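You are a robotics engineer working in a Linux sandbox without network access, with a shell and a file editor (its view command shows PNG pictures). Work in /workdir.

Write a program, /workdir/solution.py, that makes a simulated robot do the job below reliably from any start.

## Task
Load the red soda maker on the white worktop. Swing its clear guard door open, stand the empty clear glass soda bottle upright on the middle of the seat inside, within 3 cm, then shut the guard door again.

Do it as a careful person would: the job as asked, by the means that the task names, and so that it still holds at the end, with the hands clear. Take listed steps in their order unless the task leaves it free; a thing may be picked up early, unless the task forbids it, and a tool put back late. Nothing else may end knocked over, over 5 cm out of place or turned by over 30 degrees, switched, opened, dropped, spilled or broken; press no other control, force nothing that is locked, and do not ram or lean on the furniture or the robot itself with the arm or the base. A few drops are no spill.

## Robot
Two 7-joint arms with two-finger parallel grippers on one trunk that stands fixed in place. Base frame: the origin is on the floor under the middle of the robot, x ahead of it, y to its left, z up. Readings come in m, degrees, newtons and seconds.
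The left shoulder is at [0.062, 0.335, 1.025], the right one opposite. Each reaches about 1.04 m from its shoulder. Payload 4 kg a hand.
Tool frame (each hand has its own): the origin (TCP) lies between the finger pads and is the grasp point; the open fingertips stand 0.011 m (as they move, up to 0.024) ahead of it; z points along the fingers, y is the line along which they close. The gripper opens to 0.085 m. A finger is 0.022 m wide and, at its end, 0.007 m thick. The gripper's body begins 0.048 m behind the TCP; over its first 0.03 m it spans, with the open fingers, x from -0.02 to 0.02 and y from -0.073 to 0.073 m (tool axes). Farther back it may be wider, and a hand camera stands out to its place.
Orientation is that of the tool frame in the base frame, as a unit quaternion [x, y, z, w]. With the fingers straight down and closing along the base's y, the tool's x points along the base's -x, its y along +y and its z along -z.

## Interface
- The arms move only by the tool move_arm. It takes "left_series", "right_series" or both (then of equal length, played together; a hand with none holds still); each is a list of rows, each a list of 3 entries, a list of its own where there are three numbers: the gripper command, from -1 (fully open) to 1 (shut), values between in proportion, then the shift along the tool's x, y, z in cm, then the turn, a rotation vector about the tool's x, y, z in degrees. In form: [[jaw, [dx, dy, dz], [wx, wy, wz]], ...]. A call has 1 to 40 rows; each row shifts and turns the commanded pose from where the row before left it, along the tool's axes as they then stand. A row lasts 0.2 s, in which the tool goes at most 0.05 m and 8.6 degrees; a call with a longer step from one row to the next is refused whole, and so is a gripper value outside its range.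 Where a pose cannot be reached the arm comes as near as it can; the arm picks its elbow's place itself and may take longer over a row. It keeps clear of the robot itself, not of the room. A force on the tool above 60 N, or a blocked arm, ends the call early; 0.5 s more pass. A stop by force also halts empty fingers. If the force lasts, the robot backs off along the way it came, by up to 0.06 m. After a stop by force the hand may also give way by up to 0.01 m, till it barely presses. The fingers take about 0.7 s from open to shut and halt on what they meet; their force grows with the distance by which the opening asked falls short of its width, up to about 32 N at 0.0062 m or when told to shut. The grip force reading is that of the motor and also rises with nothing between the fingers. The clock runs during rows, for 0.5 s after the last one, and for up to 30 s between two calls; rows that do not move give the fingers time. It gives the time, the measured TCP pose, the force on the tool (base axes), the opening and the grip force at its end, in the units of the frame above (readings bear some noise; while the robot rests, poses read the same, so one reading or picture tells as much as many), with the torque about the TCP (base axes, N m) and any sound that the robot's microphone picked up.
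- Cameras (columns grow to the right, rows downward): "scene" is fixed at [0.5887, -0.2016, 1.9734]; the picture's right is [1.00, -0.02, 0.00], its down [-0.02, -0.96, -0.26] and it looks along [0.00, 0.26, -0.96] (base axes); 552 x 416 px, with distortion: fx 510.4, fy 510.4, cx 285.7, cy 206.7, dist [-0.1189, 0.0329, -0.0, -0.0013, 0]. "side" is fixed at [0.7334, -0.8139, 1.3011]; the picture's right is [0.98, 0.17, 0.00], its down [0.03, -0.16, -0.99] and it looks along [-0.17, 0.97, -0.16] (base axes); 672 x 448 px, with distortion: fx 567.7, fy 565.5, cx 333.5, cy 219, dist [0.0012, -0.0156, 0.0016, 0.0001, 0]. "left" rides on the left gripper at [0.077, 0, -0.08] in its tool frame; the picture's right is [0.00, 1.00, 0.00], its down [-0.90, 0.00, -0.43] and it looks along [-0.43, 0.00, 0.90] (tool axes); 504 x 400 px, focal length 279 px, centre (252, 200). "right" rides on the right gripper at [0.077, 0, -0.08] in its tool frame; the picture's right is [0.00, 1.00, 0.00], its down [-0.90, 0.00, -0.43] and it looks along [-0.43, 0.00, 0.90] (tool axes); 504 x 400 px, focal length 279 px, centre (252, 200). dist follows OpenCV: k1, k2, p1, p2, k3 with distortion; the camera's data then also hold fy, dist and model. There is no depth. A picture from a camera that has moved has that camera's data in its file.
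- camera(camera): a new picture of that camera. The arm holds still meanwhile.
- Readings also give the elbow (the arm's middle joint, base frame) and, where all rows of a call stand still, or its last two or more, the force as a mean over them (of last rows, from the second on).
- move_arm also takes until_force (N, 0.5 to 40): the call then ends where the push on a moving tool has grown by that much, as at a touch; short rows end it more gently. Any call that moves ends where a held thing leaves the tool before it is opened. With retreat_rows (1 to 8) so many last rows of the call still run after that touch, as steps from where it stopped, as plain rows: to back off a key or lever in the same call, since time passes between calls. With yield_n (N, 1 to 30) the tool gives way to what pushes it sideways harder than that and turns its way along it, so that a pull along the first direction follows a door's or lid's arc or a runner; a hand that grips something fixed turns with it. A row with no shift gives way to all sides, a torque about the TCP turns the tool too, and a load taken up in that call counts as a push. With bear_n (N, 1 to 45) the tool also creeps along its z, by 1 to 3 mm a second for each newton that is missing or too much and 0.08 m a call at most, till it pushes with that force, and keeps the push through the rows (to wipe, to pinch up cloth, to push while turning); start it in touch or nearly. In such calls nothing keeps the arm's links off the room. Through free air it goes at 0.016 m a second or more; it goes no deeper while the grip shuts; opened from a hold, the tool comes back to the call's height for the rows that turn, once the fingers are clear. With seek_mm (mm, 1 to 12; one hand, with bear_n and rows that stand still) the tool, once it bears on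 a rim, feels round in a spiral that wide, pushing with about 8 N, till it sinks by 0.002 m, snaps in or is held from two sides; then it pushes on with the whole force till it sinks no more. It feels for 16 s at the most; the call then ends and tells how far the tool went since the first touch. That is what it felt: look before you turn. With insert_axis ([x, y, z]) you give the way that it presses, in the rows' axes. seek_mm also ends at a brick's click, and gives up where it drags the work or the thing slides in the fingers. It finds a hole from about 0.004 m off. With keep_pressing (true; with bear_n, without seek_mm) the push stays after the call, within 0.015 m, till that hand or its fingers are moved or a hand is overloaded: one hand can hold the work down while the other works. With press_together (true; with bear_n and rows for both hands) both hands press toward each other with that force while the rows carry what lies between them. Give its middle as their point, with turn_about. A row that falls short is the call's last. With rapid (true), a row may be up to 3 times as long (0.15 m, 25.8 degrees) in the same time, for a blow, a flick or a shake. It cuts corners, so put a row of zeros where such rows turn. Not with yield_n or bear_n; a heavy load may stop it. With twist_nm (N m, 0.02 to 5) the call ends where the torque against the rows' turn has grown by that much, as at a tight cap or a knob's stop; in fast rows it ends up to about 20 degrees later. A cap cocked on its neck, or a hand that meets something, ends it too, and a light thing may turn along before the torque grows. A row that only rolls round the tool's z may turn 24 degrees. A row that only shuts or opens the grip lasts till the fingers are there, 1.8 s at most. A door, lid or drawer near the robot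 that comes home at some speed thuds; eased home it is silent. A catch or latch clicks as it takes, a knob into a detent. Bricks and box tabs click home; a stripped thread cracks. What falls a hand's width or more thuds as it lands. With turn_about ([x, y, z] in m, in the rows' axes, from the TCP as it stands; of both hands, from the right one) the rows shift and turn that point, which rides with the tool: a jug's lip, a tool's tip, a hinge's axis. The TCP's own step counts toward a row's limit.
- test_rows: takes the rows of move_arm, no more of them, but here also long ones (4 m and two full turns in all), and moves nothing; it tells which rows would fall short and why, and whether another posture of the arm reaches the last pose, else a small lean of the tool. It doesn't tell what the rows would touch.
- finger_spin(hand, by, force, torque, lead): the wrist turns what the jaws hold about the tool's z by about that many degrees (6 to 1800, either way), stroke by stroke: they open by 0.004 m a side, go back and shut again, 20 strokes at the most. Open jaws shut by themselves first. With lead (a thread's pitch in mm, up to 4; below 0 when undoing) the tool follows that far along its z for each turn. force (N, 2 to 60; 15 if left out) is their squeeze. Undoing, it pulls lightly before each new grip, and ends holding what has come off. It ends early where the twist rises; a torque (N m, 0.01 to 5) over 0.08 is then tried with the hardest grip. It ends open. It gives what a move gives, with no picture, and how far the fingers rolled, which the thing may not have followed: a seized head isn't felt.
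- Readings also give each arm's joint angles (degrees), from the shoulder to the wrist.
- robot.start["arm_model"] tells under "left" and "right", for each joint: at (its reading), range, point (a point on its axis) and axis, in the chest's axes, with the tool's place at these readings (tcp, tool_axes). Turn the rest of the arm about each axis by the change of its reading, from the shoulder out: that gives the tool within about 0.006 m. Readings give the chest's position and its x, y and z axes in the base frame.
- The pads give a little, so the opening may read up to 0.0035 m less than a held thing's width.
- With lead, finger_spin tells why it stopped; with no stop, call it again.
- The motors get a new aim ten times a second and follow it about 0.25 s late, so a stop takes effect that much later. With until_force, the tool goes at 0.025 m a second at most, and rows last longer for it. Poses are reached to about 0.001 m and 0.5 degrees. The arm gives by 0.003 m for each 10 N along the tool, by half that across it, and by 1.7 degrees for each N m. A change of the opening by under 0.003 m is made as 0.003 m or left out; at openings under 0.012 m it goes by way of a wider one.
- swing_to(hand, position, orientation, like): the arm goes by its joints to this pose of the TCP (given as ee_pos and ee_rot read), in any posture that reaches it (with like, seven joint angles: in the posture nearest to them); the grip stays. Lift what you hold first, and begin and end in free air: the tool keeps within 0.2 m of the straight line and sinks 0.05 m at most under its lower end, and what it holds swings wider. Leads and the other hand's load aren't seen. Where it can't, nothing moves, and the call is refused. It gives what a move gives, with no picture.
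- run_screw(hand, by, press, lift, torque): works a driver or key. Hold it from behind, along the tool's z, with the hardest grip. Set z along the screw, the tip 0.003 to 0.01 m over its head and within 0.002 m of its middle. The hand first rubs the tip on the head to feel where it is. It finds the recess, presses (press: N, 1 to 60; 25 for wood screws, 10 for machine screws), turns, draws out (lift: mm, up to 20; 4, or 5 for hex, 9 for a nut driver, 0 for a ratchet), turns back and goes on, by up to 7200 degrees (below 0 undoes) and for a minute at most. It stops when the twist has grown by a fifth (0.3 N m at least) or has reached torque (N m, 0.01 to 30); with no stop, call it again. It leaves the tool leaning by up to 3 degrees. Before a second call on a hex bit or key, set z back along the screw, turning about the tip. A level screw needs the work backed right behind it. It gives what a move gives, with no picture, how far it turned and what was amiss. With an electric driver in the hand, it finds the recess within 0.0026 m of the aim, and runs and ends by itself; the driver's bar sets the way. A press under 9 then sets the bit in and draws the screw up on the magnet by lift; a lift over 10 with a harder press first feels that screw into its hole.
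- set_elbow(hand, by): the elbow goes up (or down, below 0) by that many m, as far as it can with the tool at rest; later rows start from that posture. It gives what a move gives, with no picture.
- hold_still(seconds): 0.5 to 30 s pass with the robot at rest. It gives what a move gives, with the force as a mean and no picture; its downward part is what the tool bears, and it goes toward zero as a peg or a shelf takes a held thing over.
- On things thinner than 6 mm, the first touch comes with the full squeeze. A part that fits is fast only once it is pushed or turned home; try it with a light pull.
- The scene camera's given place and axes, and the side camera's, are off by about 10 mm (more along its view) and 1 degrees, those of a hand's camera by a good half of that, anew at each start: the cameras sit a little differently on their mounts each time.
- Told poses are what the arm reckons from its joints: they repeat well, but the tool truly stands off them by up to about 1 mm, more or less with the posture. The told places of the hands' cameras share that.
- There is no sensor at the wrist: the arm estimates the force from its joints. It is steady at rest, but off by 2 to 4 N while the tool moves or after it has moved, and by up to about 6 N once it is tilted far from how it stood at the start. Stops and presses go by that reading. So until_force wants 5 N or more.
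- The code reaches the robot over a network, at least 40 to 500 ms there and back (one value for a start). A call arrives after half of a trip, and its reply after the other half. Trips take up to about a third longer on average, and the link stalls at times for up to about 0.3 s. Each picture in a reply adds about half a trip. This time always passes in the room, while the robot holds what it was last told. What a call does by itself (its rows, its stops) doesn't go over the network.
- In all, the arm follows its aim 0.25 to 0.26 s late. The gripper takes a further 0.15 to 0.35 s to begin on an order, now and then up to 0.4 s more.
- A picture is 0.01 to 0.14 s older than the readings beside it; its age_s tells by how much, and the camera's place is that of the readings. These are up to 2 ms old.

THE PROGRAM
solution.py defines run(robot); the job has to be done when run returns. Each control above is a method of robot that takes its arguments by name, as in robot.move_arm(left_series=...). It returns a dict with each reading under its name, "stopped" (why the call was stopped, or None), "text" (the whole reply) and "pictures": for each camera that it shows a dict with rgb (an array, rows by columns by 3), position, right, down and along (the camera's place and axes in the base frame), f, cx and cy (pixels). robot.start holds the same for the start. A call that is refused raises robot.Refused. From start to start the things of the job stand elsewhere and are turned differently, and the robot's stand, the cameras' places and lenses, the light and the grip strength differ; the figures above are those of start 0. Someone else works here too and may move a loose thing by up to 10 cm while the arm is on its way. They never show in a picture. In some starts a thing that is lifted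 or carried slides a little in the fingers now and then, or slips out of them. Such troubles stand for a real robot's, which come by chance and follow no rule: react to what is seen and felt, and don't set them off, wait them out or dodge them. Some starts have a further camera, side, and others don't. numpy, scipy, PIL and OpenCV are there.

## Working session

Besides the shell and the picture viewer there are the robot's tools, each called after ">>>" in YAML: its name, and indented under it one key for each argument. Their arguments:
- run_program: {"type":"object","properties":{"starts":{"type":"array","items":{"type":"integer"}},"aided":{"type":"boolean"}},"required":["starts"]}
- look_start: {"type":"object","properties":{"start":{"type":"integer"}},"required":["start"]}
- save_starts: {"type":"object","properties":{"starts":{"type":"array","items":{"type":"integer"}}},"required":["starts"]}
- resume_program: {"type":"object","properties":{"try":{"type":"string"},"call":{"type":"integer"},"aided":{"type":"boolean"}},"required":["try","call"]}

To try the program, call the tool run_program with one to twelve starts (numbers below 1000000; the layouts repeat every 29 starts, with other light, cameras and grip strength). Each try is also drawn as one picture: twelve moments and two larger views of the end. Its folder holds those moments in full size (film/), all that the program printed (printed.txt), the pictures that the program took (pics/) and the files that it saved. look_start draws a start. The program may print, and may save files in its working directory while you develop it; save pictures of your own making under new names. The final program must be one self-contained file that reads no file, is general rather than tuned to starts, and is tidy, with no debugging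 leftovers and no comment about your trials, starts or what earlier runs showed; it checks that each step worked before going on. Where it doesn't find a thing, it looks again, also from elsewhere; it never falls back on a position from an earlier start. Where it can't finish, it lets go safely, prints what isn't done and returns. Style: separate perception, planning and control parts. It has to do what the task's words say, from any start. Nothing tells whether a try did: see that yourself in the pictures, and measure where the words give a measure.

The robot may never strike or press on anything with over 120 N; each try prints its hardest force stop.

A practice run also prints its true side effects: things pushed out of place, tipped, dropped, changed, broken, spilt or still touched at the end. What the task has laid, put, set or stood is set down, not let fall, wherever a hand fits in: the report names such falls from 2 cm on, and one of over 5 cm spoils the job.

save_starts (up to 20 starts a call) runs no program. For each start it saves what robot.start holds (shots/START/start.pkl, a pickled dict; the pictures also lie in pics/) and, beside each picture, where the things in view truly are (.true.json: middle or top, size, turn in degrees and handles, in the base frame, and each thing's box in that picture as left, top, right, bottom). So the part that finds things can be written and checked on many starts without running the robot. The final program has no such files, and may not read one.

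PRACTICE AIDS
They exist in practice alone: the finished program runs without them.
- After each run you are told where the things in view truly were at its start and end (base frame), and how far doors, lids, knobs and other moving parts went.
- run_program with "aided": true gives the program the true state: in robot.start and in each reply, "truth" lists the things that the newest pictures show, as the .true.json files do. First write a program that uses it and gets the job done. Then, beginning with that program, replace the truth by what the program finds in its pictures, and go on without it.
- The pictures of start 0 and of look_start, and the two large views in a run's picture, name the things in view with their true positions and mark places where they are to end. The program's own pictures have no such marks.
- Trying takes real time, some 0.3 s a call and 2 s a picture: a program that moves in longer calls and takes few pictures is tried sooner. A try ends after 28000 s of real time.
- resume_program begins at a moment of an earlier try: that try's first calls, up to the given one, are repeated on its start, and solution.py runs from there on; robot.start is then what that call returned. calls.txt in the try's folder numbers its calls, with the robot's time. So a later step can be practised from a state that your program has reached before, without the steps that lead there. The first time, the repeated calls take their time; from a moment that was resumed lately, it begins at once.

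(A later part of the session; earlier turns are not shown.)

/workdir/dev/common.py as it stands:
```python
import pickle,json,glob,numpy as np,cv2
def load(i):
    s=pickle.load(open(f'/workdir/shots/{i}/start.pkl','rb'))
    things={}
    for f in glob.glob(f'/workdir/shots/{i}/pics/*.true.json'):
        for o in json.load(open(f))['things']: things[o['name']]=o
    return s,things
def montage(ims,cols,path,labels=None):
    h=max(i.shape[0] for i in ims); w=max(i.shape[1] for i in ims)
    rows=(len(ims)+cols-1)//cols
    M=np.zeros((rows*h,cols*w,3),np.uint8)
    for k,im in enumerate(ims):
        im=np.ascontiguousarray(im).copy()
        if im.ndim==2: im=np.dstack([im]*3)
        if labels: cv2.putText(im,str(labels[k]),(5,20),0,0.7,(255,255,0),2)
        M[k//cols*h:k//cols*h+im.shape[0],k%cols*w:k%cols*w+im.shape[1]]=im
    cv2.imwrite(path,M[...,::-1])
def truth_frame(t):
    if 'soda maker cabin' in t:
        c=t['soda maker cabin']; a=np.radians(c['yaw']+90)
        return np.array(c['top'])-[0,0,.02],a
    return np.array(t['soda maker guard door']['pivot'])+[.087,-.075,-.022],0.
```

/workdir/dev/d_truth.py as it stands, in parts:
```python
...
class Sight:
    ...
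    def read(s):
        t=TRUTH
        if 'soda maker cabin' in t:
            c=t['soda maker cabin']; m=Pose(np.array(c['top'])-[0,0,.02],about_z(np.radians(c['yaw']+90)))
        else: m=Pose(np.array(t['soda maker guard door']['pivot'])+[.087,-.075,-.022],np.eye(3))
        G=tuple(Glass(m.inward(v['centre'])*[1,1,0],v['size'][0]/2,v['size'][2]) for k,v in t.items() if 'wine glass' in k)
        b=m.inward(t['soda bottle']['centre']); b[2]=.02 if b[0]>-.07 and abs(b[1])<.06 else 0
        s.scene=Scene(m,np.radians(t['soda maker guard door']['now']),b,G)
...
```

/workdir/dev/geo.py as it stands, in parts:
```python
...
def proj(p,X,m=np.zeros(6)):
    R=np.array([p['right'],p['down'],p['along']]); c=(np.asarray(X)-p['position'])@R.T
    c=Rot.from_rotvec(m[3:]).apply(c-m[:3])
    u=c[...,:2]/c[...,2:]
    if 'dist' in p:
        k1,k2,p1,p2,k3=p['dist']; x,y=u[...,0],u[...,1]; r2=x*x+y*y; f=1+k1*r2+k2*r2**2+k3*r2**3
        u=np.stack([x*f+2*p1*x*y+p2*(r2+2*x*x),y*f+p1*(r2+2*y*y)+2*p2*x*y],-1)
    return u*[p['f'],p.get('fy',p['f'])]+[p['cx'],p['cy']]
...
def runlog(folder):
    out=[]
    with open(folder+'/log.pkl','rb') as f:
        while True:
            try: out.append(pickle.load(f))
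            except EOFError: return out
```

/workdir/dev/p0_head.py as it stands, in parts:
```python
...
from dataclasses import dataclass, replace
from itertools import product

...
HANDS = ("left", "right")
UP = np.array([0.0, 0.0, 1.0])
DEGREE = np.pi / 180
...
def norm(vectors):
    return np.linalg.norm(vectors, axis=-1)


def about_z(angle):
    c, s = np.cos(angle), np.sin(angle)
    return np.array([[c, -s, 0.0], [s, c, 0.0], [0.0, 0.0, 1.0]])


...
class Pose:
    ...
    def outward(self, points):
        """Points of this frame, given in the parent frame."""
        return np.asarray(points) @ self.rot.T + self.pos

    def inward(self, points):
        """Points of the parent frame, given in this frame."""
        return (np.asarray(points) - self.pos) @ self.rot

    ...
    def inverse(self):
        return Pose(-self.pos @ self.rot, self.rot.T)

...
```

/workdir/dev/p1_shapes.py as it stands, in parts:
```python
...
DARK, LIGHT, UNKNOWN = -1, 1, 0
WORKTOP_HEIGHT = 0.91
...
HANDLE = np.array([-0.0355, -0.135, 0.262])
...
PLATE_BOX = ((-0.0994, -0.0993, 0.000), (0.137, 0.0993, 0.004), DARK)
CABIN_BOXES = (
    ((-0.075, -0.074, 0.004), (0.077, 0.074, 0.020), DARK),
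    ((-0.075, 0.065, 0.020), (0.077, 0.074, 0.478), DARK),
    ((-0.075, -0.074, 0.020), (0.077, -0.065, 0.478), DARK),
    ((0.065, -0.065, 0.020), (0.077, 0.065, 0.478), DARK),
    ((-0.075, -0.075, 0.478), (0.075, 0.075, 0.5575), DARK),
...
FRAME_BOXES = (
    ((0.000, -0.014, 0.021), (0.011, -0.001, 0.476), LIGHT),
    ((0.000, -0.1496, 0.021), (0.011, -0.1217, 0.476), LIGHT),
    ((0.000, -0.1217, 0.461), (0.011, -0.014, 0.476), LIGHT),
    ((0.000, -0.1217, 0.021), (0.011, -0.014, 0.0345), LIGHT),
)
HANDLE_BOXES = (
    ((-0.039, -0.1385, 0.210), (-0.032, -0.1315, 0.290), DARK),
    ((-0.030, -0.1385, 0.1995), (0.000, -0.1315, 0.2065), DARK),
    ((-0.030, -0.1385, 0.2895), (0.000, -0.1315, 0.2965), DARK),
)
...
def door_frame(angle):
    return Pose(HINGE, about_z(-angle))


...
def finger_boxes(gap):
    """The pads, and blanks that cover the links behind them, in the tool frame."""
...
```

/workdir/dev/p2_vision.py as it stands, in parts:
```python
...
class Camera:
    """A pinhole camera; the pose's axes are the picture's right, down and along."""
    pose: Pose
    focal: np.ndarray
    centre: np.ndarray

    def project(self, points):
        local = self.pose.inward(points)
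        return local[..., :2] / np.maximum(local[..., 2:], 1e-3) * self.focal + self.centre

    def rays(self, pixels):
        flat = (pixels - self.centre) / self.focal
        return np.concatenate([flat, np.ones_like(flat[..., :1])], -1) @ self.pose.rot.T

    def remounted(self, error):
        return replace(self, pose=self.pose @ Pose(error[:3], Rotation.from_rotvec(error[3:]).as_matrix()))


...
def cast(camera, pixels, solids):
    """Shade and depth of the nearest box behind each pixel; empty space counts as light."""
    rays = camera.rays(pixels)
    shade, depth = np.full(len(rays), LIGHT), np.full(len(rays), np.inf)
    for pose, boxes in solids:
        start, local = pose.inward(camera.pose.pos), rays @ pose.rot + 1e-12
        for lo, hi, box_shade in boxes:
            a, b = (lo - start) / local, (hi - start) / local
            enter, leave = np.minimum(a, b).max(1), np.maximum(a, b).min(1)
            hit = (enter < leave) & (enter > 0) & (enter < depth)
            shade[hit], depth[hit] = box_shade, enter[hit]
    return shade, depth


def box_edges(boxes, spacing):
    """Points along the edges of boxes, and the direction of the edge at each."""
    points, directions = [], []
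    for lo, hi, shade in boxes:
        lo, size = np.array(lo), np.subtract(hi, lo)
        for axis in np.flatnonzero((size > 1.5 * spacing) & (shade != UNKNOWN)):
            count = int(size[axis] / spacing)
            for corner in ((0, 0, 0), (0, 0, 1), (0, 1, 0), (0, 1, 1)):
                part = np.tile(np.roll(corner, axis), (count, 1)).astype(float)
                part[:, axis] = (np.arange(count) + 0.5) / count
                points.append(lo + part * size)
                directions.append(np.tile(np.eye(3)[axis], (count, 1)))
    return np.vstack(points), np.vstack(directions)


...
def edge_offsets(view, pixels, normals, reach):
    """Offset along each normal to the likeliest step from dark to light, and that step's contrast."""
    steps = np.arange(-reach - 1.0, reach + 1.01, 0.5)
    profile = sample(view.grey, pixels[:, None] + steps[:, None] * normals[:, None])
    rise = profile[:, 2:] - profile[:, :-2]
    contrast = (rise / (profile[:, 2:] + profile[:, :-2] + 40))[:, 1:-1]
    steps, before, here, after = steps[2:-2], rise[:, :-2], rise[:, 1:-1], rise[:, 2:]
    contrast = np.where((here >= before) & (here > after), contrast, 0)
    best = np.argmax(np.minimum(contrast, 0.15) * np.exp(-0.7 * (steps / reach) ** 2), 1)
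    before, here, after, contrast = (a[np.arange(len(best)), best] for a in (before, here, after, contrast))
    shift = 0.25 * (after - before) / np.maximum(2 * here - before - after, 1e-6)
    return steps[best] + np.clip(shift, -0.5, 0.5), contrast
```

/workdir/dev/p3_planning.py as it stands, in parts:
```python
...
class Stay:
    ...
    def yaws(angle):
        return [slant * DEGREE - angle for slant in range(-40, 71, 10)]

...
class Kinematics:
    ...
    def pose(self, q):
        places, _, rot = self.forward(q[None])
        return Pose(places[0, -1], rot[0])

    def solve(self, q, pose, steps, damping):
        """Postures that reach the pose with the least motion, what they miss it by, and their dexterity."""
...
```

View /workdir/view/a.png

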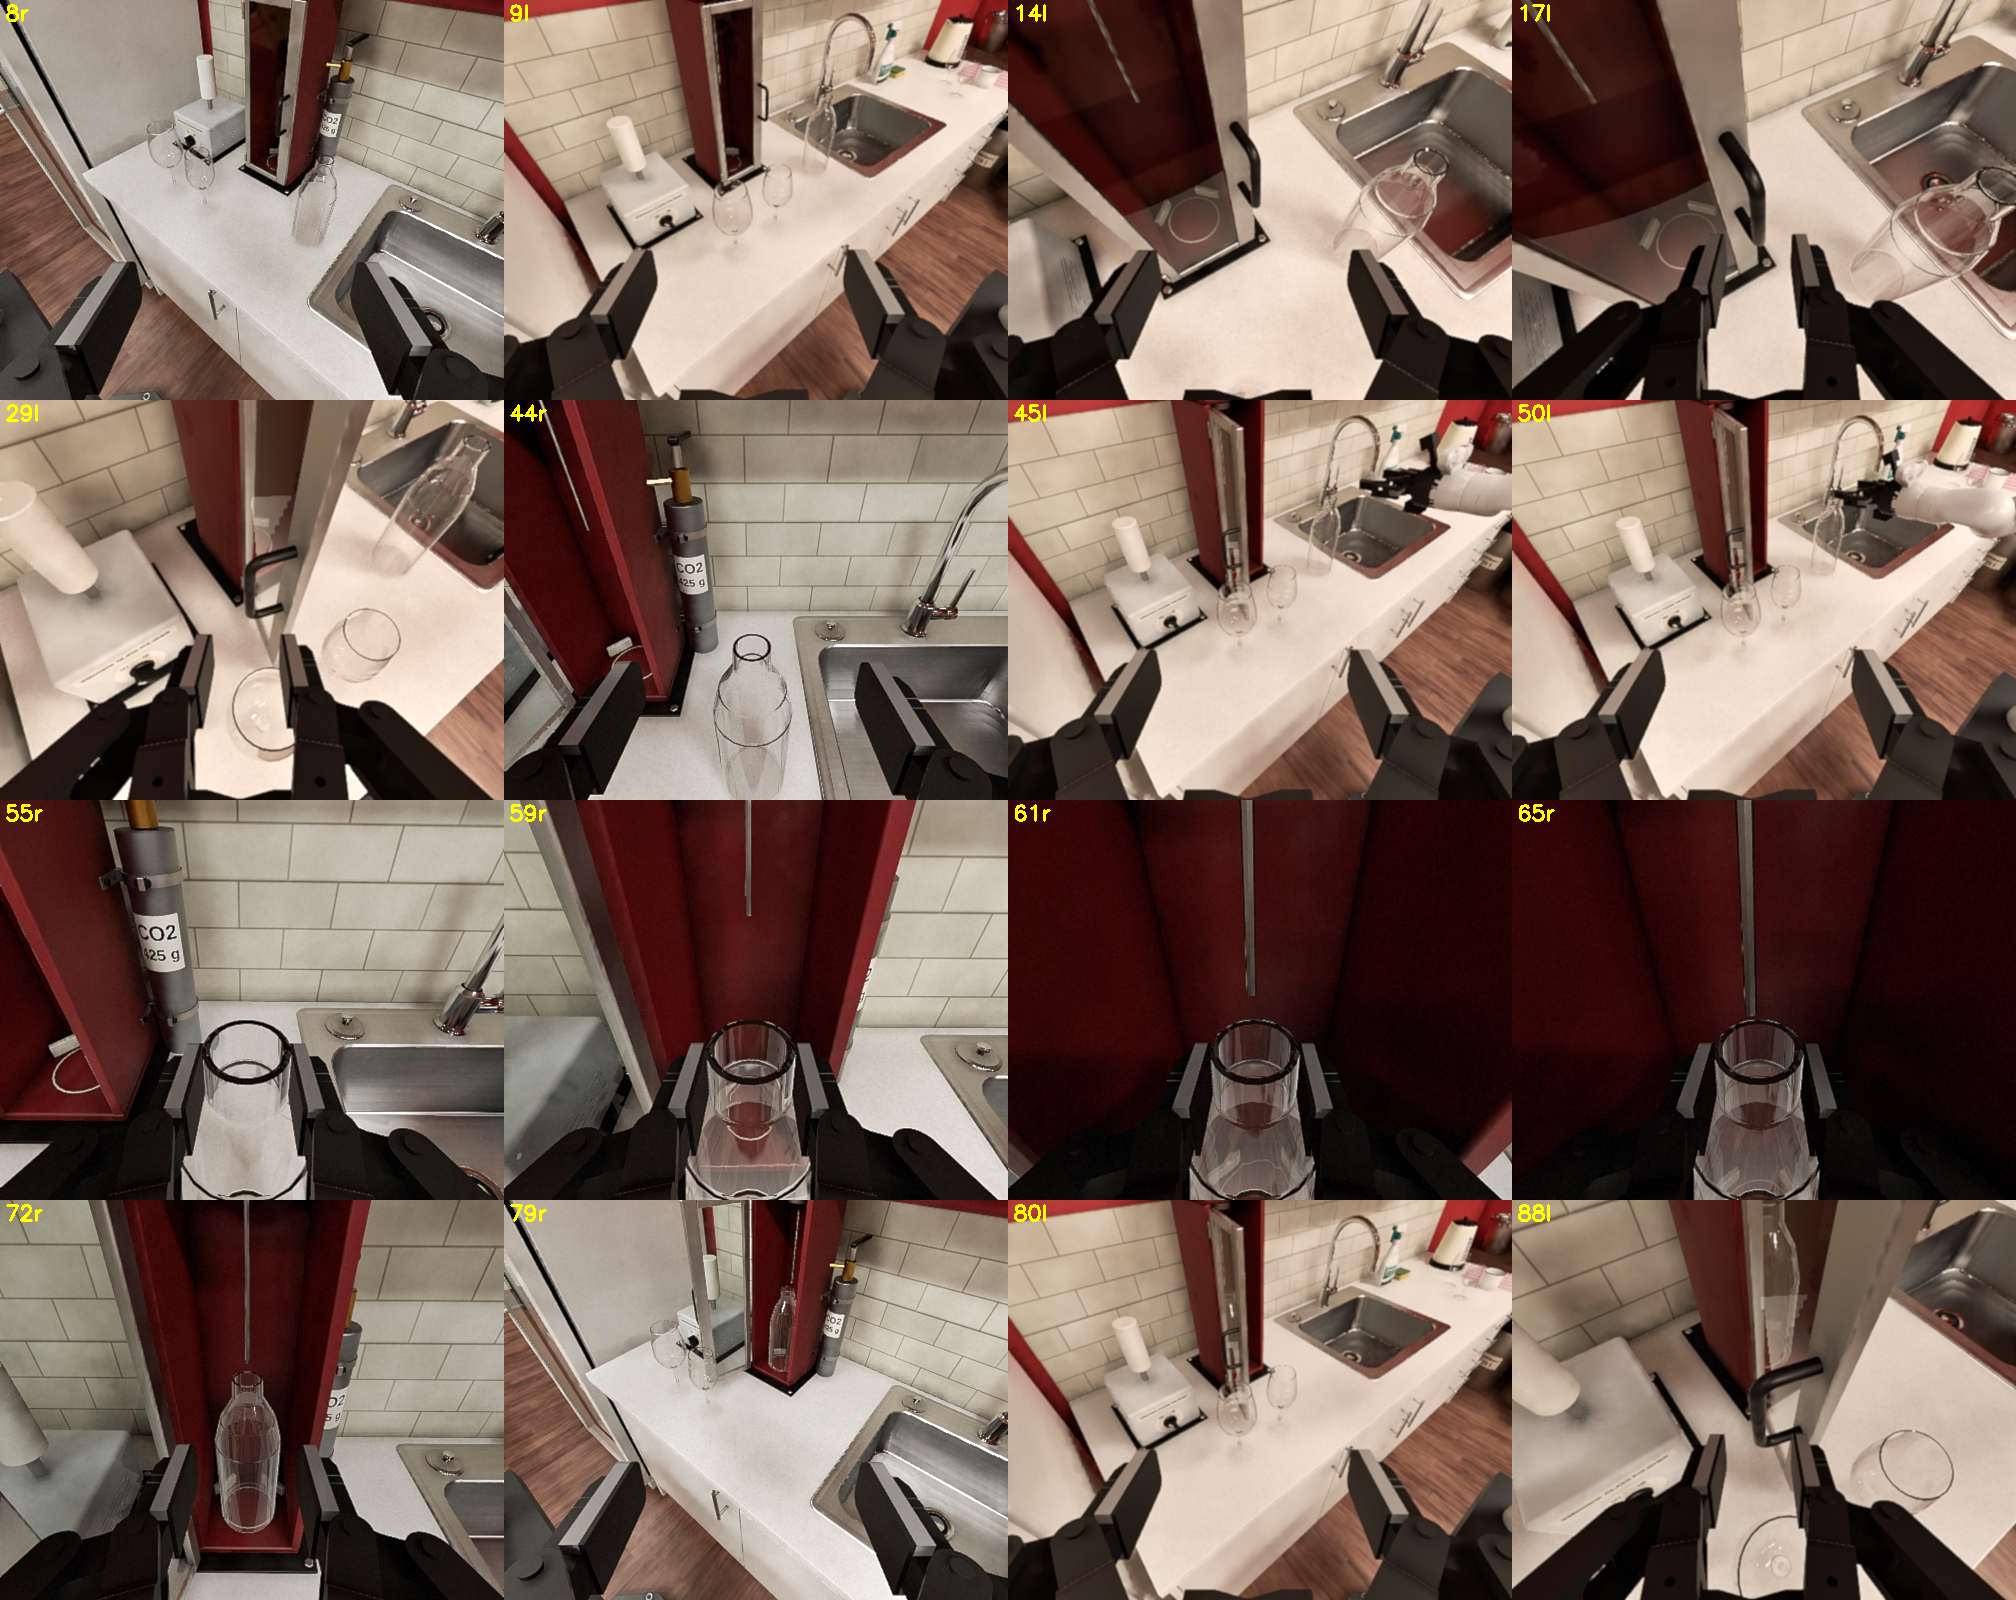

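```bash
cd /workdir/dev; cp p2_vision.py old_p2.py; cat > p2a.py <<'E'


# ------------------------------------------------------------------ perception

@dataclass(frozen=True)
class Camera:
    """A pinhole camera; the pose's axes are the picture's right, down and along."""
    pose: Pose
    focal: np.ndarray
    centre: np.ndarray

    def project(self, points):
        local = self.pose.inward(points)
        return local[..., :2] / np.maximum(local[..., 2:], 1e-3) * self.focal + self.centre

    def rays(self, pixels):
        flat = (pixels - self.centre) / self.focal
        return np.concatenate([flat, np.ones_like(flat[..., :1])], -1) @ self.pose.rot.T

    def remounted(self, error):
        return replace(self, pose=self.pose @ Pose(error[:3], Rotation.from_rotvec(error[3:]).as_matrix()))

    def within(self, frame):
        return replace(self, pose=frame.inverse() @ self.pose)


class View:
    """One undistorted picture, with the pose and opening of the hand that carried the camera, if any."""

    def __init__(self, name, picture, tool=None, gap=None):
        self.name, self.tool, self.gap = name, tool, gap
        focal = np.array([picture["f"], picture.get("fy", picture["f"])])
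        centre = np.array([picture["cx"], picture["cy"]]) - 0.5
        axes = Rotation.from_matrix(np.array([picture[axis] for axis in ("right", "down", "along")]).T)
        self.told = Camera(Pose(np.array(picture["position"]), axes.as_matrix()), focal, centre)
        self.rgb = np.ascontiguousarray(picture["rgb"], np.float32)
        self.size = np.array(self.rgb.shape[1::-1])
        if picture.get("dist") is not None:
            matrix = np.array([[focal[0], 0, centre[0]], [0, focal[1], centre[1]], [0, 0, 1]])
            maps = cv2.initUndistortRectifyMap(matrix, np.array(picture["dist"], float), None, matrix,
                                               self.size.tolist(), cv2.CV_32FC1)
            self.rgb = cv2.remap(self.rgb, *maps, cv2.INTER_CUBIC, borderMode=cv2.BORDER_REPLICATE).clip(0, 255)
        self.green = cv2.GaussianBlur(self.rgb[..., 1], (0, 0), 0.7)

    def shows(self, pixels, margin=1):
        return np.all((pixels >= margin) & (pixels <= self.size - 1 - margin), -1)

    def pick(self, layers, pixels, layer):
        """The values of a stack of pictures at the nearest pixels; zero outside the picture."""
        x, y = (np.clip(pixels[..., i] + 0.5, 0, self.size[i] - 1).astype(int) for i in (0, 1))
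        return layers[layer, y, x] * self.shows(pixels)


def sample(image, pixels):
    return ndimage.map_coordinates(image, [pixels[..., 1], pixels[..., 0]], order=1, mode="nearest")


def grid(*axes):
    return np.stack(np.meshgrid(*axes, indexing="ij"), -1)


def span(reach, step):
    return np.arange(-reach, reach + step / 2, step)


# Finding the maker by its colours

RED, WHITE, BLACK, NOT_RED, NOT_WHITE = range(5)


def colour_layers(view):
    red, green, blue = cv2.GaussianBlur(view.rgb, (0, 0), 1.5).transpose(2, 0, 1) + 4
    redness = np.clip((red / green - 2.0) * 2, -1, 1) * (red > 18)
    whiteness = np.minimum(np.clip((green - 105) / 30, -1, 1), np.clip((1.5 - red / blue) * 6, -1, 1))
    blackness = np.clip((70 - cv2.erode(red, np.ones((5, 5)))) / 25, -1, 1)
    return np.array([redness, whiteness, blackness, -redness, -whiteness])


def colour_marks():
    """Spots on and round the maker: place, the way that they face, colour and weight."""
    marks = []

    def mark(xs, ys, zs, facing, colour, weight):
        marks.extend((*point, *facing, colour, weight) for point in product(xs, ys, zs))

    across = (-0.055, 0.0, 0.055)
    mark(across, across, [0.558], UP, RED, 1.0)
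    mark([-0.075], across, [0.49], (-1, 0, 0), RED, 1.0)
    mark([-0.112], np.linspace(-0.08, 0.08, 5), [0.0], (-1, 0, 1), WHITE, 1.0)
    mark([-0.094], np.linspace(-0.09, 0.09, 5), [0.004], (-1, 0, 0.3), BLACK, 1.0)
    mark([-0.087], [-0.02, 0.0, 0.02], [0.15, 0.35], (-1, 0, 0), NOT_WHITE, 0.5)
    mark([-0.41, -0.30, -0.18], np.linspace(-0.28, 0.42, 6), [0.0], UP, WHITE, 0.7)
    mark([-0.48], np.linspace(-0.28, 0.35, 8), [0.0], (0.3, 0, 1), NOT_WHITE, 0.7)
    mark([-0.13], [0.20, 0.28, 0.36], [0.004], (-1, 0, 1), BLACK, 0.7)
    for side in (-1, 1):
        mark((-0.06, -0.02, 0.02), [side * 0.075], (0.04, 0.17, 0.3, 0.43, 0.53), (0, side, 0), RED, 0.7)
        mark((-0.09, -0.05, -0.01), [side * 0.09], [0.004], (0, side, 0), BLACK, 1.0)
        mark((-0.09, -0.05, -0.01), [side * 0.125], [0.0], (0, side, 0.1), WHITE, 1.0)
        mark(across, [side * 0.11], [0.558], UP, NOT_RED, 0.4)
    mark([-0.115], across, [0.558], (1, 0, 0.1), NOT_RED, 0.4)
    marks = np.array(marks)
    return marks[:, :3], marks[:, 3:6], marks[:, 6].astype(int), marks[:, 7]


def maker_at(x, y, yaw, z=WORKTOP_HEIGHT):
    return Pose(np.array([x, y, z]), about_z(yaw))


def locate_maker(views):
    """The x, y and yaw at which the maker's colours fit the pictures best."""
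    points, facing, colours, weights = colour_marks()
    layers = [colour_layers(view) for view in views]

    def scores(places, yaw):
        rot, total = about_z(yaw), np.zeros(len(places))
        spots = points @ rot.T + np.c_[places, np.full(len(places), WORKTOP_HEIGHT)][:, None]
        for view, layer in zip(views, layers):
            seen = np.sum((view.told.pose.pos - spots) * (facing @ rot.T), -1) > 0
            total += (view.pick(layer, view.told.project(spots), colours) * seen) @ weights
        return total

    def best(places, yaws):
        table = np.array([scores(places, yaw) for yaw in yaws])
        row, column = np.unravel_index(np.argmax(table), table.shape)
        return table[row, column], places[column], yaws[row]

    places = grid(np.arange(0.0, 1.25, 0.03), span(1.2, 0.03)).reshape(-1, 2)
    places = places[np.abs(norm(places) - 0.9) < 0.35]
    bearings = np.arctan2(places[:, 1], places[:, 0])
    rough = [best(places[np.abs(bearings - yaw) < 60 * DEGREE], [yaw]) for yaw in span(96, 8) * DEGREE]
    nearby = grid(span(0.04, 0.008), span(0.04, 0.008)).reshape(-1, 2)
    fine = [best(place + nearby, yaw + span(6, 1.5) * DEGREE)
            for _, place, yaw in sorted(rough, key=lambda fit: -fit[0])[:4]]
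    score, place, yaw = max(fine, key=lambda fit: fit[0])
    print("DEV colour score", round(score, 1))
    return (*place, yaw)
E
cat > tload.py <<'E'
import sys,time,os
from geo import *
for f in ('p0_head','p1_shapes','p2a','p2b','p2c'):
    if os.path.exists(f+'.py'): exec(open(f+'.py').read())
np.set_printoptions(precision=3,suppress=True,linewidth=200)
def mkview(c,p,l):
    if c in HANDS: v=View(c,p,Pose(np.array(l[c+'_ee_pos']),Rot.from_quat(l[c+'_ee_rot']).as_matrix()),l[c+'_finger_gap'])
    else: v=View(c,p)
    return v
def true_maker(t):
    if 'soda maker cabin' in t or abs(t['soda maker guard door']['pivot'][1])<.3:
        o,a=truth_frame(t); return Pose(o,about_z(a))
    return Pose(np.array([.6825,.6825,.91]),about_z(np.pi/4))
def batches(folder):
    out=[]; last=None
    for n,c,p,l,t in runlog(folder):
        if l['time']!=last: out.append([]); last=l['time']
        v=mkview(c,p,l); v.n=n; v.truth=t; v.reading=l; out[-1].append(v)
    return out
E
cat > t1.py <<'E'
exec(open('tload.py').read())
for i in range(29):
    s,t=load(i); m=true_maker(t); V=[mkview(c,p,s) for c,p in s['pictures'].items()]
    for sub in (V,[v for v in V if v.name!='side']):
        t0=time.time(); print(i,end=' ')
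        import io,contextlib; b=io.StringIO()
        with contextlib.redirect_stdout(b): x,y,a=locate_maker(sub)
        print(b.getvalue()[17:-1],np.round((np.array([x,y])-m.pos[:2])*1000),round(np.degrees(a-np.arctan2(m.rot[1,0],m.rot[0,0])),1),'%.1fs'%(time.time()-t0),end='  |  ')
    print()
E
python t1.py
```

```text
0 90.5 [-1. 16.] 0.0 1.5s  |  0 55.6 [-1.  8.] -1.5 0.9s  |  
1 106.4 [  3. -10.] 1.5 1.3s  |  1 63.5 [3. 6.] -1.5 0.9s  |  
2 107.7 [7. 8.] 0.0 1.2s  |  2 65.3 [7. 8.] 0.0 0.9s  |  
3 114.4 [15. 14.] 2.0 1.2s  |  3 77.3 [15.  0.] 1.5 0.9s  |  
4 121.0 [7. 0.] 1.5 1.2s  |  4 68.9 [7. 0.] 2.0 0.9s  |  
5 113.2 [-1. -8.] 1.5 1.3s  |  5 72.1 [1. 0.] 2.0 1.0s  |  
6 69.7 [16. 16.] 3.0 1.3s  |  6 58.4 [16. 16.] 3.0 1.0s  |  
7 83.5 [ 9. -2.] -2.0 1.2s  |  7 42.7 [17.  4.] 1.5 0.9s  |  
8 105.2 [1. 0.] 0.0 1.3s  |  8 67.7 [-7.  2.] -2.0 1.0s  |  
9 100.5 [-5.  0.] 0.0 1.3s  |  9 74.2 [-13.   0.] 1.5 1.0s  |  
10 85.7 [-5.  2.] 2.0 1.3s  |  10 48.5 [-13. -12.] 0.0 1.0s  |  
11 77.6 [ 3. 10.] 2.0 1.3s  |  11 51.4 [-5. 10.] -1.5 1.0s  |  
12 89.9 [7. 0.] -1.5 1.3s  |  12 59.2 [23. -8.] 2.0 0.9s  |  
13 103.2 [7. 0.] 1.5 1.2s  |  13 65.1 [7. 0.] 1.5 0.9s  |  
14 102.6 [1. 8.] 1.5 1.2s  |  14 61.5 [1. 8.] 0.0 0.9s  |  
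15 106.8 [ 9. -8.] 0.0 1.2s  |  15 62.2 [11.  0.] 3.0 0.9s  |  
16 94.1 [ -1. -10.] -2.0 1.3s  |  16 54.1 [  7. -10.] 1.5 1.0s  |  
17 81.4 [ 7. -8.] 0.0 1.3s  |  17 63.2 [ 7. -8.] 0.0 1.0s  |  
18 86.0 [11. -2.] 1.5 1.3s  |  18 52.6 [11. -2.] 1.5 1.0s  |  
19 106.6 [-1.  0.] 0.0 1.3s  |  19 74.5 [1. 0.] 0.0 0.9s  |  
20 117.4 [-1.  8.] -1.5 1.4s  |  20 75.0 [-1.  8.] 1.5 1.0s  |  
21 103.9 [-5.  8.] 2.0 1.3s  |  21 69.9 [-5.  8.] 2.0 1.0s  |  
22 89.6 [-1.  0.] 0.0 1.3s  |  22 61.7 [7. 0.] 1.5 1.0s  |  
23 96.5 [ 1. -2.] 1.5 1.3s  |  23 56.9 [ 1. -2.] 1.5 0.9s  |  
24 95.3 [ 7. -2.] 0.0 1.3s  |  24 57.7 [ 7. -2.] 0.0 0.9s  |  
25 111.3 [7. 8.] 1.5 1.3s  |  25 62.7 [7. 8.] 3.5 0.9s  |  
26 95.1 [7. 0.] 0.0 1.2s  |  26 55.2 [7. 0.] 0.0 0.9s  |  
27 98.3 [11.  2.] 2.0 1.3s  |  27 53.6 [11.  2.] 2.0 1.0s  |  
28 59.9 [-5.  8.] 1.5 1.0s  |  28 59.9 [-5.  8.] 1.5 1.0s  |  
```

```bash
cd /workdir/dev; cat > p2b.py <<'E'


# Fitting the maker, its door and the cameras' mounts to the edges in the pictures

MAKER, DOOR, FINGERS = range(3)


def cast(camera, pixels, solids):
    """Shade and depth of the nearest box behind each pixel; empty space counts as light."""
    rays = camera.rays(pixels)
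    shade, depth = np.full(len(rays), LIGHT), np.full(len(rays), np.inf)
    for frame, parts in solids:
        start, local = frame.inward(camera.pose.pos), rays @ frame.rot + 1e-12
        for lo, hi, part_shade in parts:
            a, b = (lo - start) / local, (hi - start) / local
            enter, leave = np.minimum(a, b).max(1), np.maximum(a, b).min(1)
            hit = (enter < leave) & (enter > 0) & (enter < depth)
            shade[hit], depth[hit] = part_shade, enter[hit]
    return shade, depth


@cache
def box_edges(parts, spacing):
    """Points along the edges of boxes, and the direction of the edge at each."""
    points, directions = [], []
    for lo, hi, shade in parts:
        size = np.subtract(hi, lo)
        for axis in np.flatnonzero((size > 1.5 * spacing) & (shade != UNKNOWN)):
            count = int(size[axis] / spacing)
            for corner in ((0, 0, 0), (0, 0, 1), (0, 1, 0), (0, 1, 1)):
                shares = np.tile(np.roll(corner, axis), (count, 1)).astype(float)
                shares[:, axis] = (np.arange(count) + 0.5) / count
                points.append(lo + shares * size)
                directions.append(np.tile(np.eye(3)[axis], (count, 1)))
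    return np.vstack(points), np.vstack(directions)


def visible_edges(view, camera, solids, which):
    """Edge points of one solid that part dark from light: its points, their pixels, normals toward the light."""
    frame, parts = solids[which]
    body, handle = [part for part in parts if part not in HANDLE_BOXES], [part for part in parts if part in HANDLE_BOXES]
    sets = [box_edges(tuple(some), spacing) for some, spacing in (
        (body, 0.003 if which == FINGERS else 0.010), (handle, 0.004)) if some]
    points, directions = map(np.vstack, zip(*sets))
    pixels = camera.project(frame.outward(points))
    along = camera.project(frame.outward(points + 1e-3 * directions)) - pixels
    normals = along[:, ::-1] * (1, -1) / (norm(along)[:, None] + 1e-12)
    shade_ahead, depth_ahead = cast(camera, pixels + 0.1 * normals, solids)
    shade_behind, depth_behind = cast(camera, pixels - 0.1 * normals, solids)
    depth = camera.pose.inward(frame.outward(points))[:, 2]
    keep = (shade_ahead * shade_behind < 0) & (np.minimum(depth_ahead, depth_behind) > depth - 0.006)
    keep &= view.shows(pixels, 4)
    return points[keep], pixels[keep], (normals * shade_ahead[:, None])[keep]


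def contrast_along(view, pixels, normals, width=1.0):
    dark, light = sample(view.green, pixels - width * normals), sample(view.green, pixels + width * normals)
    return (light - dark) / (light + dark + 30)


def edge_offsets(view, pixels, normals, reach):
    """Offset along each normal to the likeliest step from dark to light, and that step's contrast."""
    steps = span(reach + 1.0, 0.5)
    profile = sample(view.green, pixels[:, None] + steps[:, None] * normals[:, None])
    rise = profile[:, 2:] - profile[:, :-2]
    contrast = (rise / (profile[:, 2:] + profile[:, :-2] + 30))[:, 1:-1]
    steps, before, here, after = steps[2:-2], rise[:, :-2], rise[:, 1:-1], rise[:, 2:]
    contrast = np.where((here >= before) & (here > after), contrast, 0)
    best = np.argmax(np.minimum(contrast, 0.12) * np.exp(-0.7 * (steps / reach) ** 2), 1)
    before, here, after, contrast = (a[np.arange(len(best)), best] for a in (before, here, after, contrast))
    shift = 0.25 * (after - before) / np.maximum(2 * here - before - after, 1e-6)
    return steps[best] + np.clip(shift, -0.5, 0.5), contrast


def common_shift(view, pixels, normals, reach):
    """The shift in the picture that lays most of these edges on real ones."""
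    shifts = grid(span(reach, 1.5), span(reach, 1.5)).reshape(-1, 2)
    contrast = contrast_along(view, pixels + shifts[:, None], normals, 1.5)
    return shifts[np.argmax(np.clip(contrast, -0.2, 0.2).sum(1))]


class MakerFit:
    """A Kalman filter over the maker's x, y, z and yaw, the door's angle and six errors for each camera's mount."""
    MAKER_SPREAD, DOOR_SPREAD = (0.015, 0.015, 0.002, 2.5 * DEGREE), 3 * DEGREE
    DRIFT = (0.0007, 0.0007, 0.0005, 0.1 * DEGREE, 0.3 * DEGREE)
    HAND_MOUNT_SPREAD = (0.004,) * 3 + (0.5 * DEGREE,) * 3
    FIXED_MOUNT_SPREAD = (0.010, 0.010, 0.020) + (1.0 * DEGREE,) * 3

    def __init__(self, cameras, x, y, yaw):
        self.slots = {name: np.arange(5 + 6 * i, 11 + 6 * i) for i, name in enumerate(cameras)}
        self.state = np.r_[x, y, WORKTOP_HEIGHT, yaw, np.zeros(1 + 6 * len(cameras))]
        mounts = [self.HAND_MOUNT_SPREAD if name in HANDS else self.FIXED_MOUNT_SPREAD for name in cameras]
        self.covariance = np.diag(np.r_[self.MAKER_SPREAD, self.DOOR_SPREAD, np.ravel(mounts)] ** 2)
        self.aligned = set()

    @property
    def maker(self):
        return maker_at(*self.state[[0, 1, 3, 2]])

    @property
    def door(self):
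        return self.state[4]

    def reset_door(self, angle):
        self.state[4] = angle
        self.covariance[4, :] = self.covariance[:, 4] = 0
        self.covariance[4, 4] = self.DOOR_SPREAD ** 2

    def camera(self, view):
        return view.told.remounted(self.state[self.slots[view.name]])

    def stage(self, view, state):
        """The camera and the solids in its view, were the state like this."""
        maker = maker_at(*state[[0, 1, 3, 2]])
        solids = [(maker, (PLATE_BOX, *CABIN_BOXES)), (maker @ door_frame(state[4]), FRAME_BOXES + HANDLE_BOXES)]
        if view.tool is not None:
            solids.append((view.tool, finger_boxes(view.gap)))
        return view.told.remounted(state[self.slots[view.name]]), solids

    def evidence(self, view, state, which, reach, search):
        """The information and its pull on the state that one solid's edges give, and the share that was found."""
        camera, solids = self.stage(view, state)
        points, pixels, normals = visible_edges(view, camera, solids, which)
        if len(points) < 8:
            return 0.0, 0.0, 0
        shift = common_shift(view, pixels, normals, search) if search else np.zeros(2)
        offsets, contrast = edge_offsets(view, pixels + shift, normals, reach)
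        weights = (contrast > 0.035) / (1 + (offsets / (0.35 * reach)) ** 2) ** 2
        slopes = np.zeros((len(points), len(state)))
        for i in (*range(5), *self.slots[view.name]):
            camera, solids = self.stage(view, state + 1e-5 * np.eye(len(state))[i])
            slopes[:, i] = np.sum((camera.project(solids[which][0].outward(points)) - pixels) * normals, 1) / 1e-5
        blur = 0.5 + 0.0006 * camera.focal[0] / camera.pose.inward(solids[which][0].outward(points))[:, 2]
        weighted = slopes.T * weights / blur ** 2 * min(1, 25 / len(points))
        return weighted @ slopes, weighted @ (offsets + normals @ shift), weights.sum()

    def update(self, views):
        """Take in views of one moment; tells how many edge points bore the fit out."""
        prior = np.linalg.inv(self.covariance + np.diag(np.r_[self.DRIFT, np.zeros(len(self.state) - 5)] ** 2))
        state = self.state
        for search, reach in ((21, 4), (0, 6), (0, 4), (0, 3), (0, 2), (0, 2)):
            information, pull, found = prior.copy(), prior @ (self.state - state), 0
            for view, which in product(views, (MAKER, DOOR, FINGERS)):
                rough = search if view.name not in self.aligned else 0
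                if (which == FINGERS and (view.gap or 0) < 0.08) or (which == DOOR and rough):
                    continue
                more, push, count = self.evidence(view, state, which, reach, rough)
                information, pull, found = information + more, pull + push, found + count * (which != FINGERS)
            state = state + np.linalg.solve(information, pull)
        self.state, self.covariance = state, np.linalg.inv(information)
        self.aligned |= {view.name for view in views}
        return found

    def door_scores(self, views, angles):
        """How well the door's edges are borne out at each of these angles."""
        scores = np.zeros(len(angles))
        for view, (i, angle) in product(views, enumerate(angles)):
            camera, solids = self.stage(view, np.r_[self.state[:4], angle, self.state[5:]])
            _, pixels, normals = visible_edges(view, camera, solids, DOOR)
            scores[i] += np.sum(np.clip(contrast_along(view, pixels, normals, 1.5), -0.03, 0.15) - 0.04)
        return scores
E
sed -i 's/^from itertools import product/from functools import cache\nfrom itertools import product/' p0_head.py
cat > t2.py <<'E'
exec(open('tload.py').read())
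import io,contextlib
def err(F,m,t):
    M=F.maker; d=m.inward(M.pos)*1000; a=np.degrees(np.arctan2(*(m.rot.T@M.rot)[[1,0],0])); td=t['soda maker guard door']['now']
    h=m.inward((M@door_frame(F.door)).outward(HANDLE))-door_frame(np.radians(td)).outward(HANDLE)
    return d,a,np.degrees(F.door)-td,h*1000
for f in sorted(glob.glob('/workdir/runs/'+sys.argv[1])):
    B=batches(f)[:40]; m=true_maker(B[0][0].truth)
    with contextlib.redirect_stdout(io.StringIO()): F=MakerFit([v.name for v in B[0]],*locate_maker(B[0]))
    print(f); last=0
    for b in B[1:]:
        t=b[0].truth; td=t['soda maker guard door']['now']
        if any(v.name in HANDS and v.reading[v.name+'_gripper_force']>5 for v in b) and len(b)==1: continue
        if abs(td-last)>5: F.reset_door(np.radians(td+1.5)); last=td
        t0=time.time(); n=F.update(b); d,a,dd,h=err(F,m,t); s=''
        if len(b)>1 and all(v.tool is None or v.tool.pos[0]<.4 for v in b):
            A=np.arange(0,112,1.5); sc=F.door_scores(b,np.radians(A)); s=f'door {A[sc.argmax()]}/{td} {sc.max():.1f} next {sc[abs(A-A[sc.argmax()])>10].max():.1f}'
        if len(sys.argv)>2 or s or (len(b)==1 and b[0].gap<.04): print('  ',b[0].n,''.join(v.name[:2] for v in b),int(n),np.round(d,1),round(a,2),'door',round(dd,1),np.round(h,1),s,'%.1fs'%(time.time()-t0))
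E
python t2.py '009_start34' v; python t2.py '009_start35' v
```

```text
/workdir/runs/009_start34
   7 scrilesi 438 [ 3.6 -3.9  0.4] 0.23 door 1.1 [ 1.3 -3.7  0.4] door 3.0/0.0 46.7 next 10.8 1.0s
   14 le 76 [4.5 0.5 0.1] 0.45 door 1.1 [2.5 0.2 0.1]  0.1s
   17 le 63 [4.3 0.2 0. ] 0.44 door 1.0 [ 2.4 -0.1  0. ]  0.1s
   20 scrilesi 256 [4.3 0.3 0.4] 0.4 door 1.1 [2.  0.1 0.4]  0.2s
   29 le 102 [4.3 0.1 0. ] 0.32 door 0.3 [ 3.8 -0.5  0. ]  0.1s
   33 scrilesi 340 [3.3 0.3 0.2] 0.25 door 0.4 [3.2 0.3 0.2] door 105.0/105.3 21.1 next 14.2 1.0s
   43 scrilesi 274 [3.  1.4 0.3] 0.26 door 0.3 [2.7 1.1 0.3]  0.2s
   48 scrilesi 275 [3.  2.1 0.5] 0.3 door 0.2 [2.5 1.4 0.5]  0.2s
   53 ri 17 [2.7 3.  0.6] 0.35 door 0.2 [2.1 2.1 0.6]  0.1s
   70 ri 0 [2.7 3.  0.6] 0.35 door 0.2 [2.1 2.1 0.6]  0.0s
   72 ri 18 [3.4 2.9 0.7] 0.38 door 0.2 [2.7 2.  0.7]  0.1s
   78 scrilesi 318 [2.9 2.1 0.7] 0.32 door 0.3 [2.5 1.6 0.7] door 105.0/105.3 19.8 next 13.2 1.0s
   85 le 98 [2.7 1.4 0.7] 0.25 door 0.2 [2.3 1.  0.7]  0.1s
   88 le 113 [2.5 0.9 0.7] 0.24 door 0.2 [2.1 0.5 0.7]  0.1s
   91 scrilesi 270 [2.1 0.8 0.9] 0.28 door 0.3 [1.8 0.5 0.9]  0.2s
   100 le 53 [2.1 1.8 0.9] 0.27 door 0.7 [0.8 1.6 0.9]  0.1s
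   104 scrilesi 443 [2.4 1.4 0.9] 0.3 door 1.0 [0.4 1.3 0.9] door 1.5/0.0 48.4 next 11.3 1.0s
/workdir/runs/009_start35
   13 scrilesi 589 [-1.3 -0.9 -0.5] 0.25 door -0.2 [-0.6 -1.6 -0.5] door 0.0/0.0 66.3 next 21.4 1.0s
   20 le 106 [-2.4 -0.1 -0.7] 0.27 door -0.1 [-1.9 -0.7 -0.7]  0.1s
   23 le 70 [-2.4 -0.1 -0.6] 0.25 door -0.0 [-2.  -0.7 -0.6]  0.1s
   26 scrilesi 416 [-2.4 -0.2 -0.8] 0.3 door -0.3 [-1.4 -1.  -0.8]  0.2s
   35 le 122 [-1.3 -0.5 -0.3] 0.13 door 0.5 [-1.   0.1 -0.3]  0.1s
   39 scrilesiscrilesi 967 [-0.8 -0.6 -1. ] 0.05 door 0.3 [-0.6 -0.3 -1. ] door 103.5/105.1 71.2 next 28.4 2.0s
   54 scrilesi 319 [-1.5 -0.4 -0.6] 0.01 door 0.3 [-1.2  0.2 -0.6] door 105.0/105.1 21.1 next 3.9 1.0s
   59 scrilesi 306 [-1.6 -0.4 -0.1] -0.01 door 0.4 [-1.1  0.5 -0.1] door 105.0/105.1 18.5 next 3.8 1.0s
   64 le 35 [-1.7 -0.1 -0. ] -0.03 door 0.5 [-1.   1.1 -0. ]  0.1s
   81 le 3 [-1.8  0.1 -0. ] -0.02 door 0.5 [-1.2  1.2 -0. ]  0.1s
   83 le 31 [-2.5  0.3 -0.4] -0.06 door 0.4 [-1.8  1.4 -0.4]  0.1s
   89 scrilesi 477 [-1.7 -0.4 -0.5] -0.05 door 0.1 [-1.4  0.  -0.5] door 103.5/105.1 36.6 next 15.0 1.0s
   96 le 118 [-1.3 -0.7 -0.3] -0.09 door 0.1 [-0.9 -0.1 -0.3]  0.1s
   99 le 113 [-1.3 -0.5 -0.2] -0.07 door 0.2 [-0.9  0.1 -0.2]  0.1s
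   102 scrilesi 399 [-1.  -0.4 -0.4] 0.0 door 0.0 [-1.  -0.4 -0.4]  0.2s
   111 le 70 [-1.7 -0.3 -0.6] -0.02 door 1.5 [-5.2  0.8 -0.6]  0.1s
   115 scrilesi 629 [-1.6 -0.6 -0.4] -0.01 door 0.2 [-2.  -0.5 -0.4] door 0.0/0.0 68.4 next 17.0 1.0s
```

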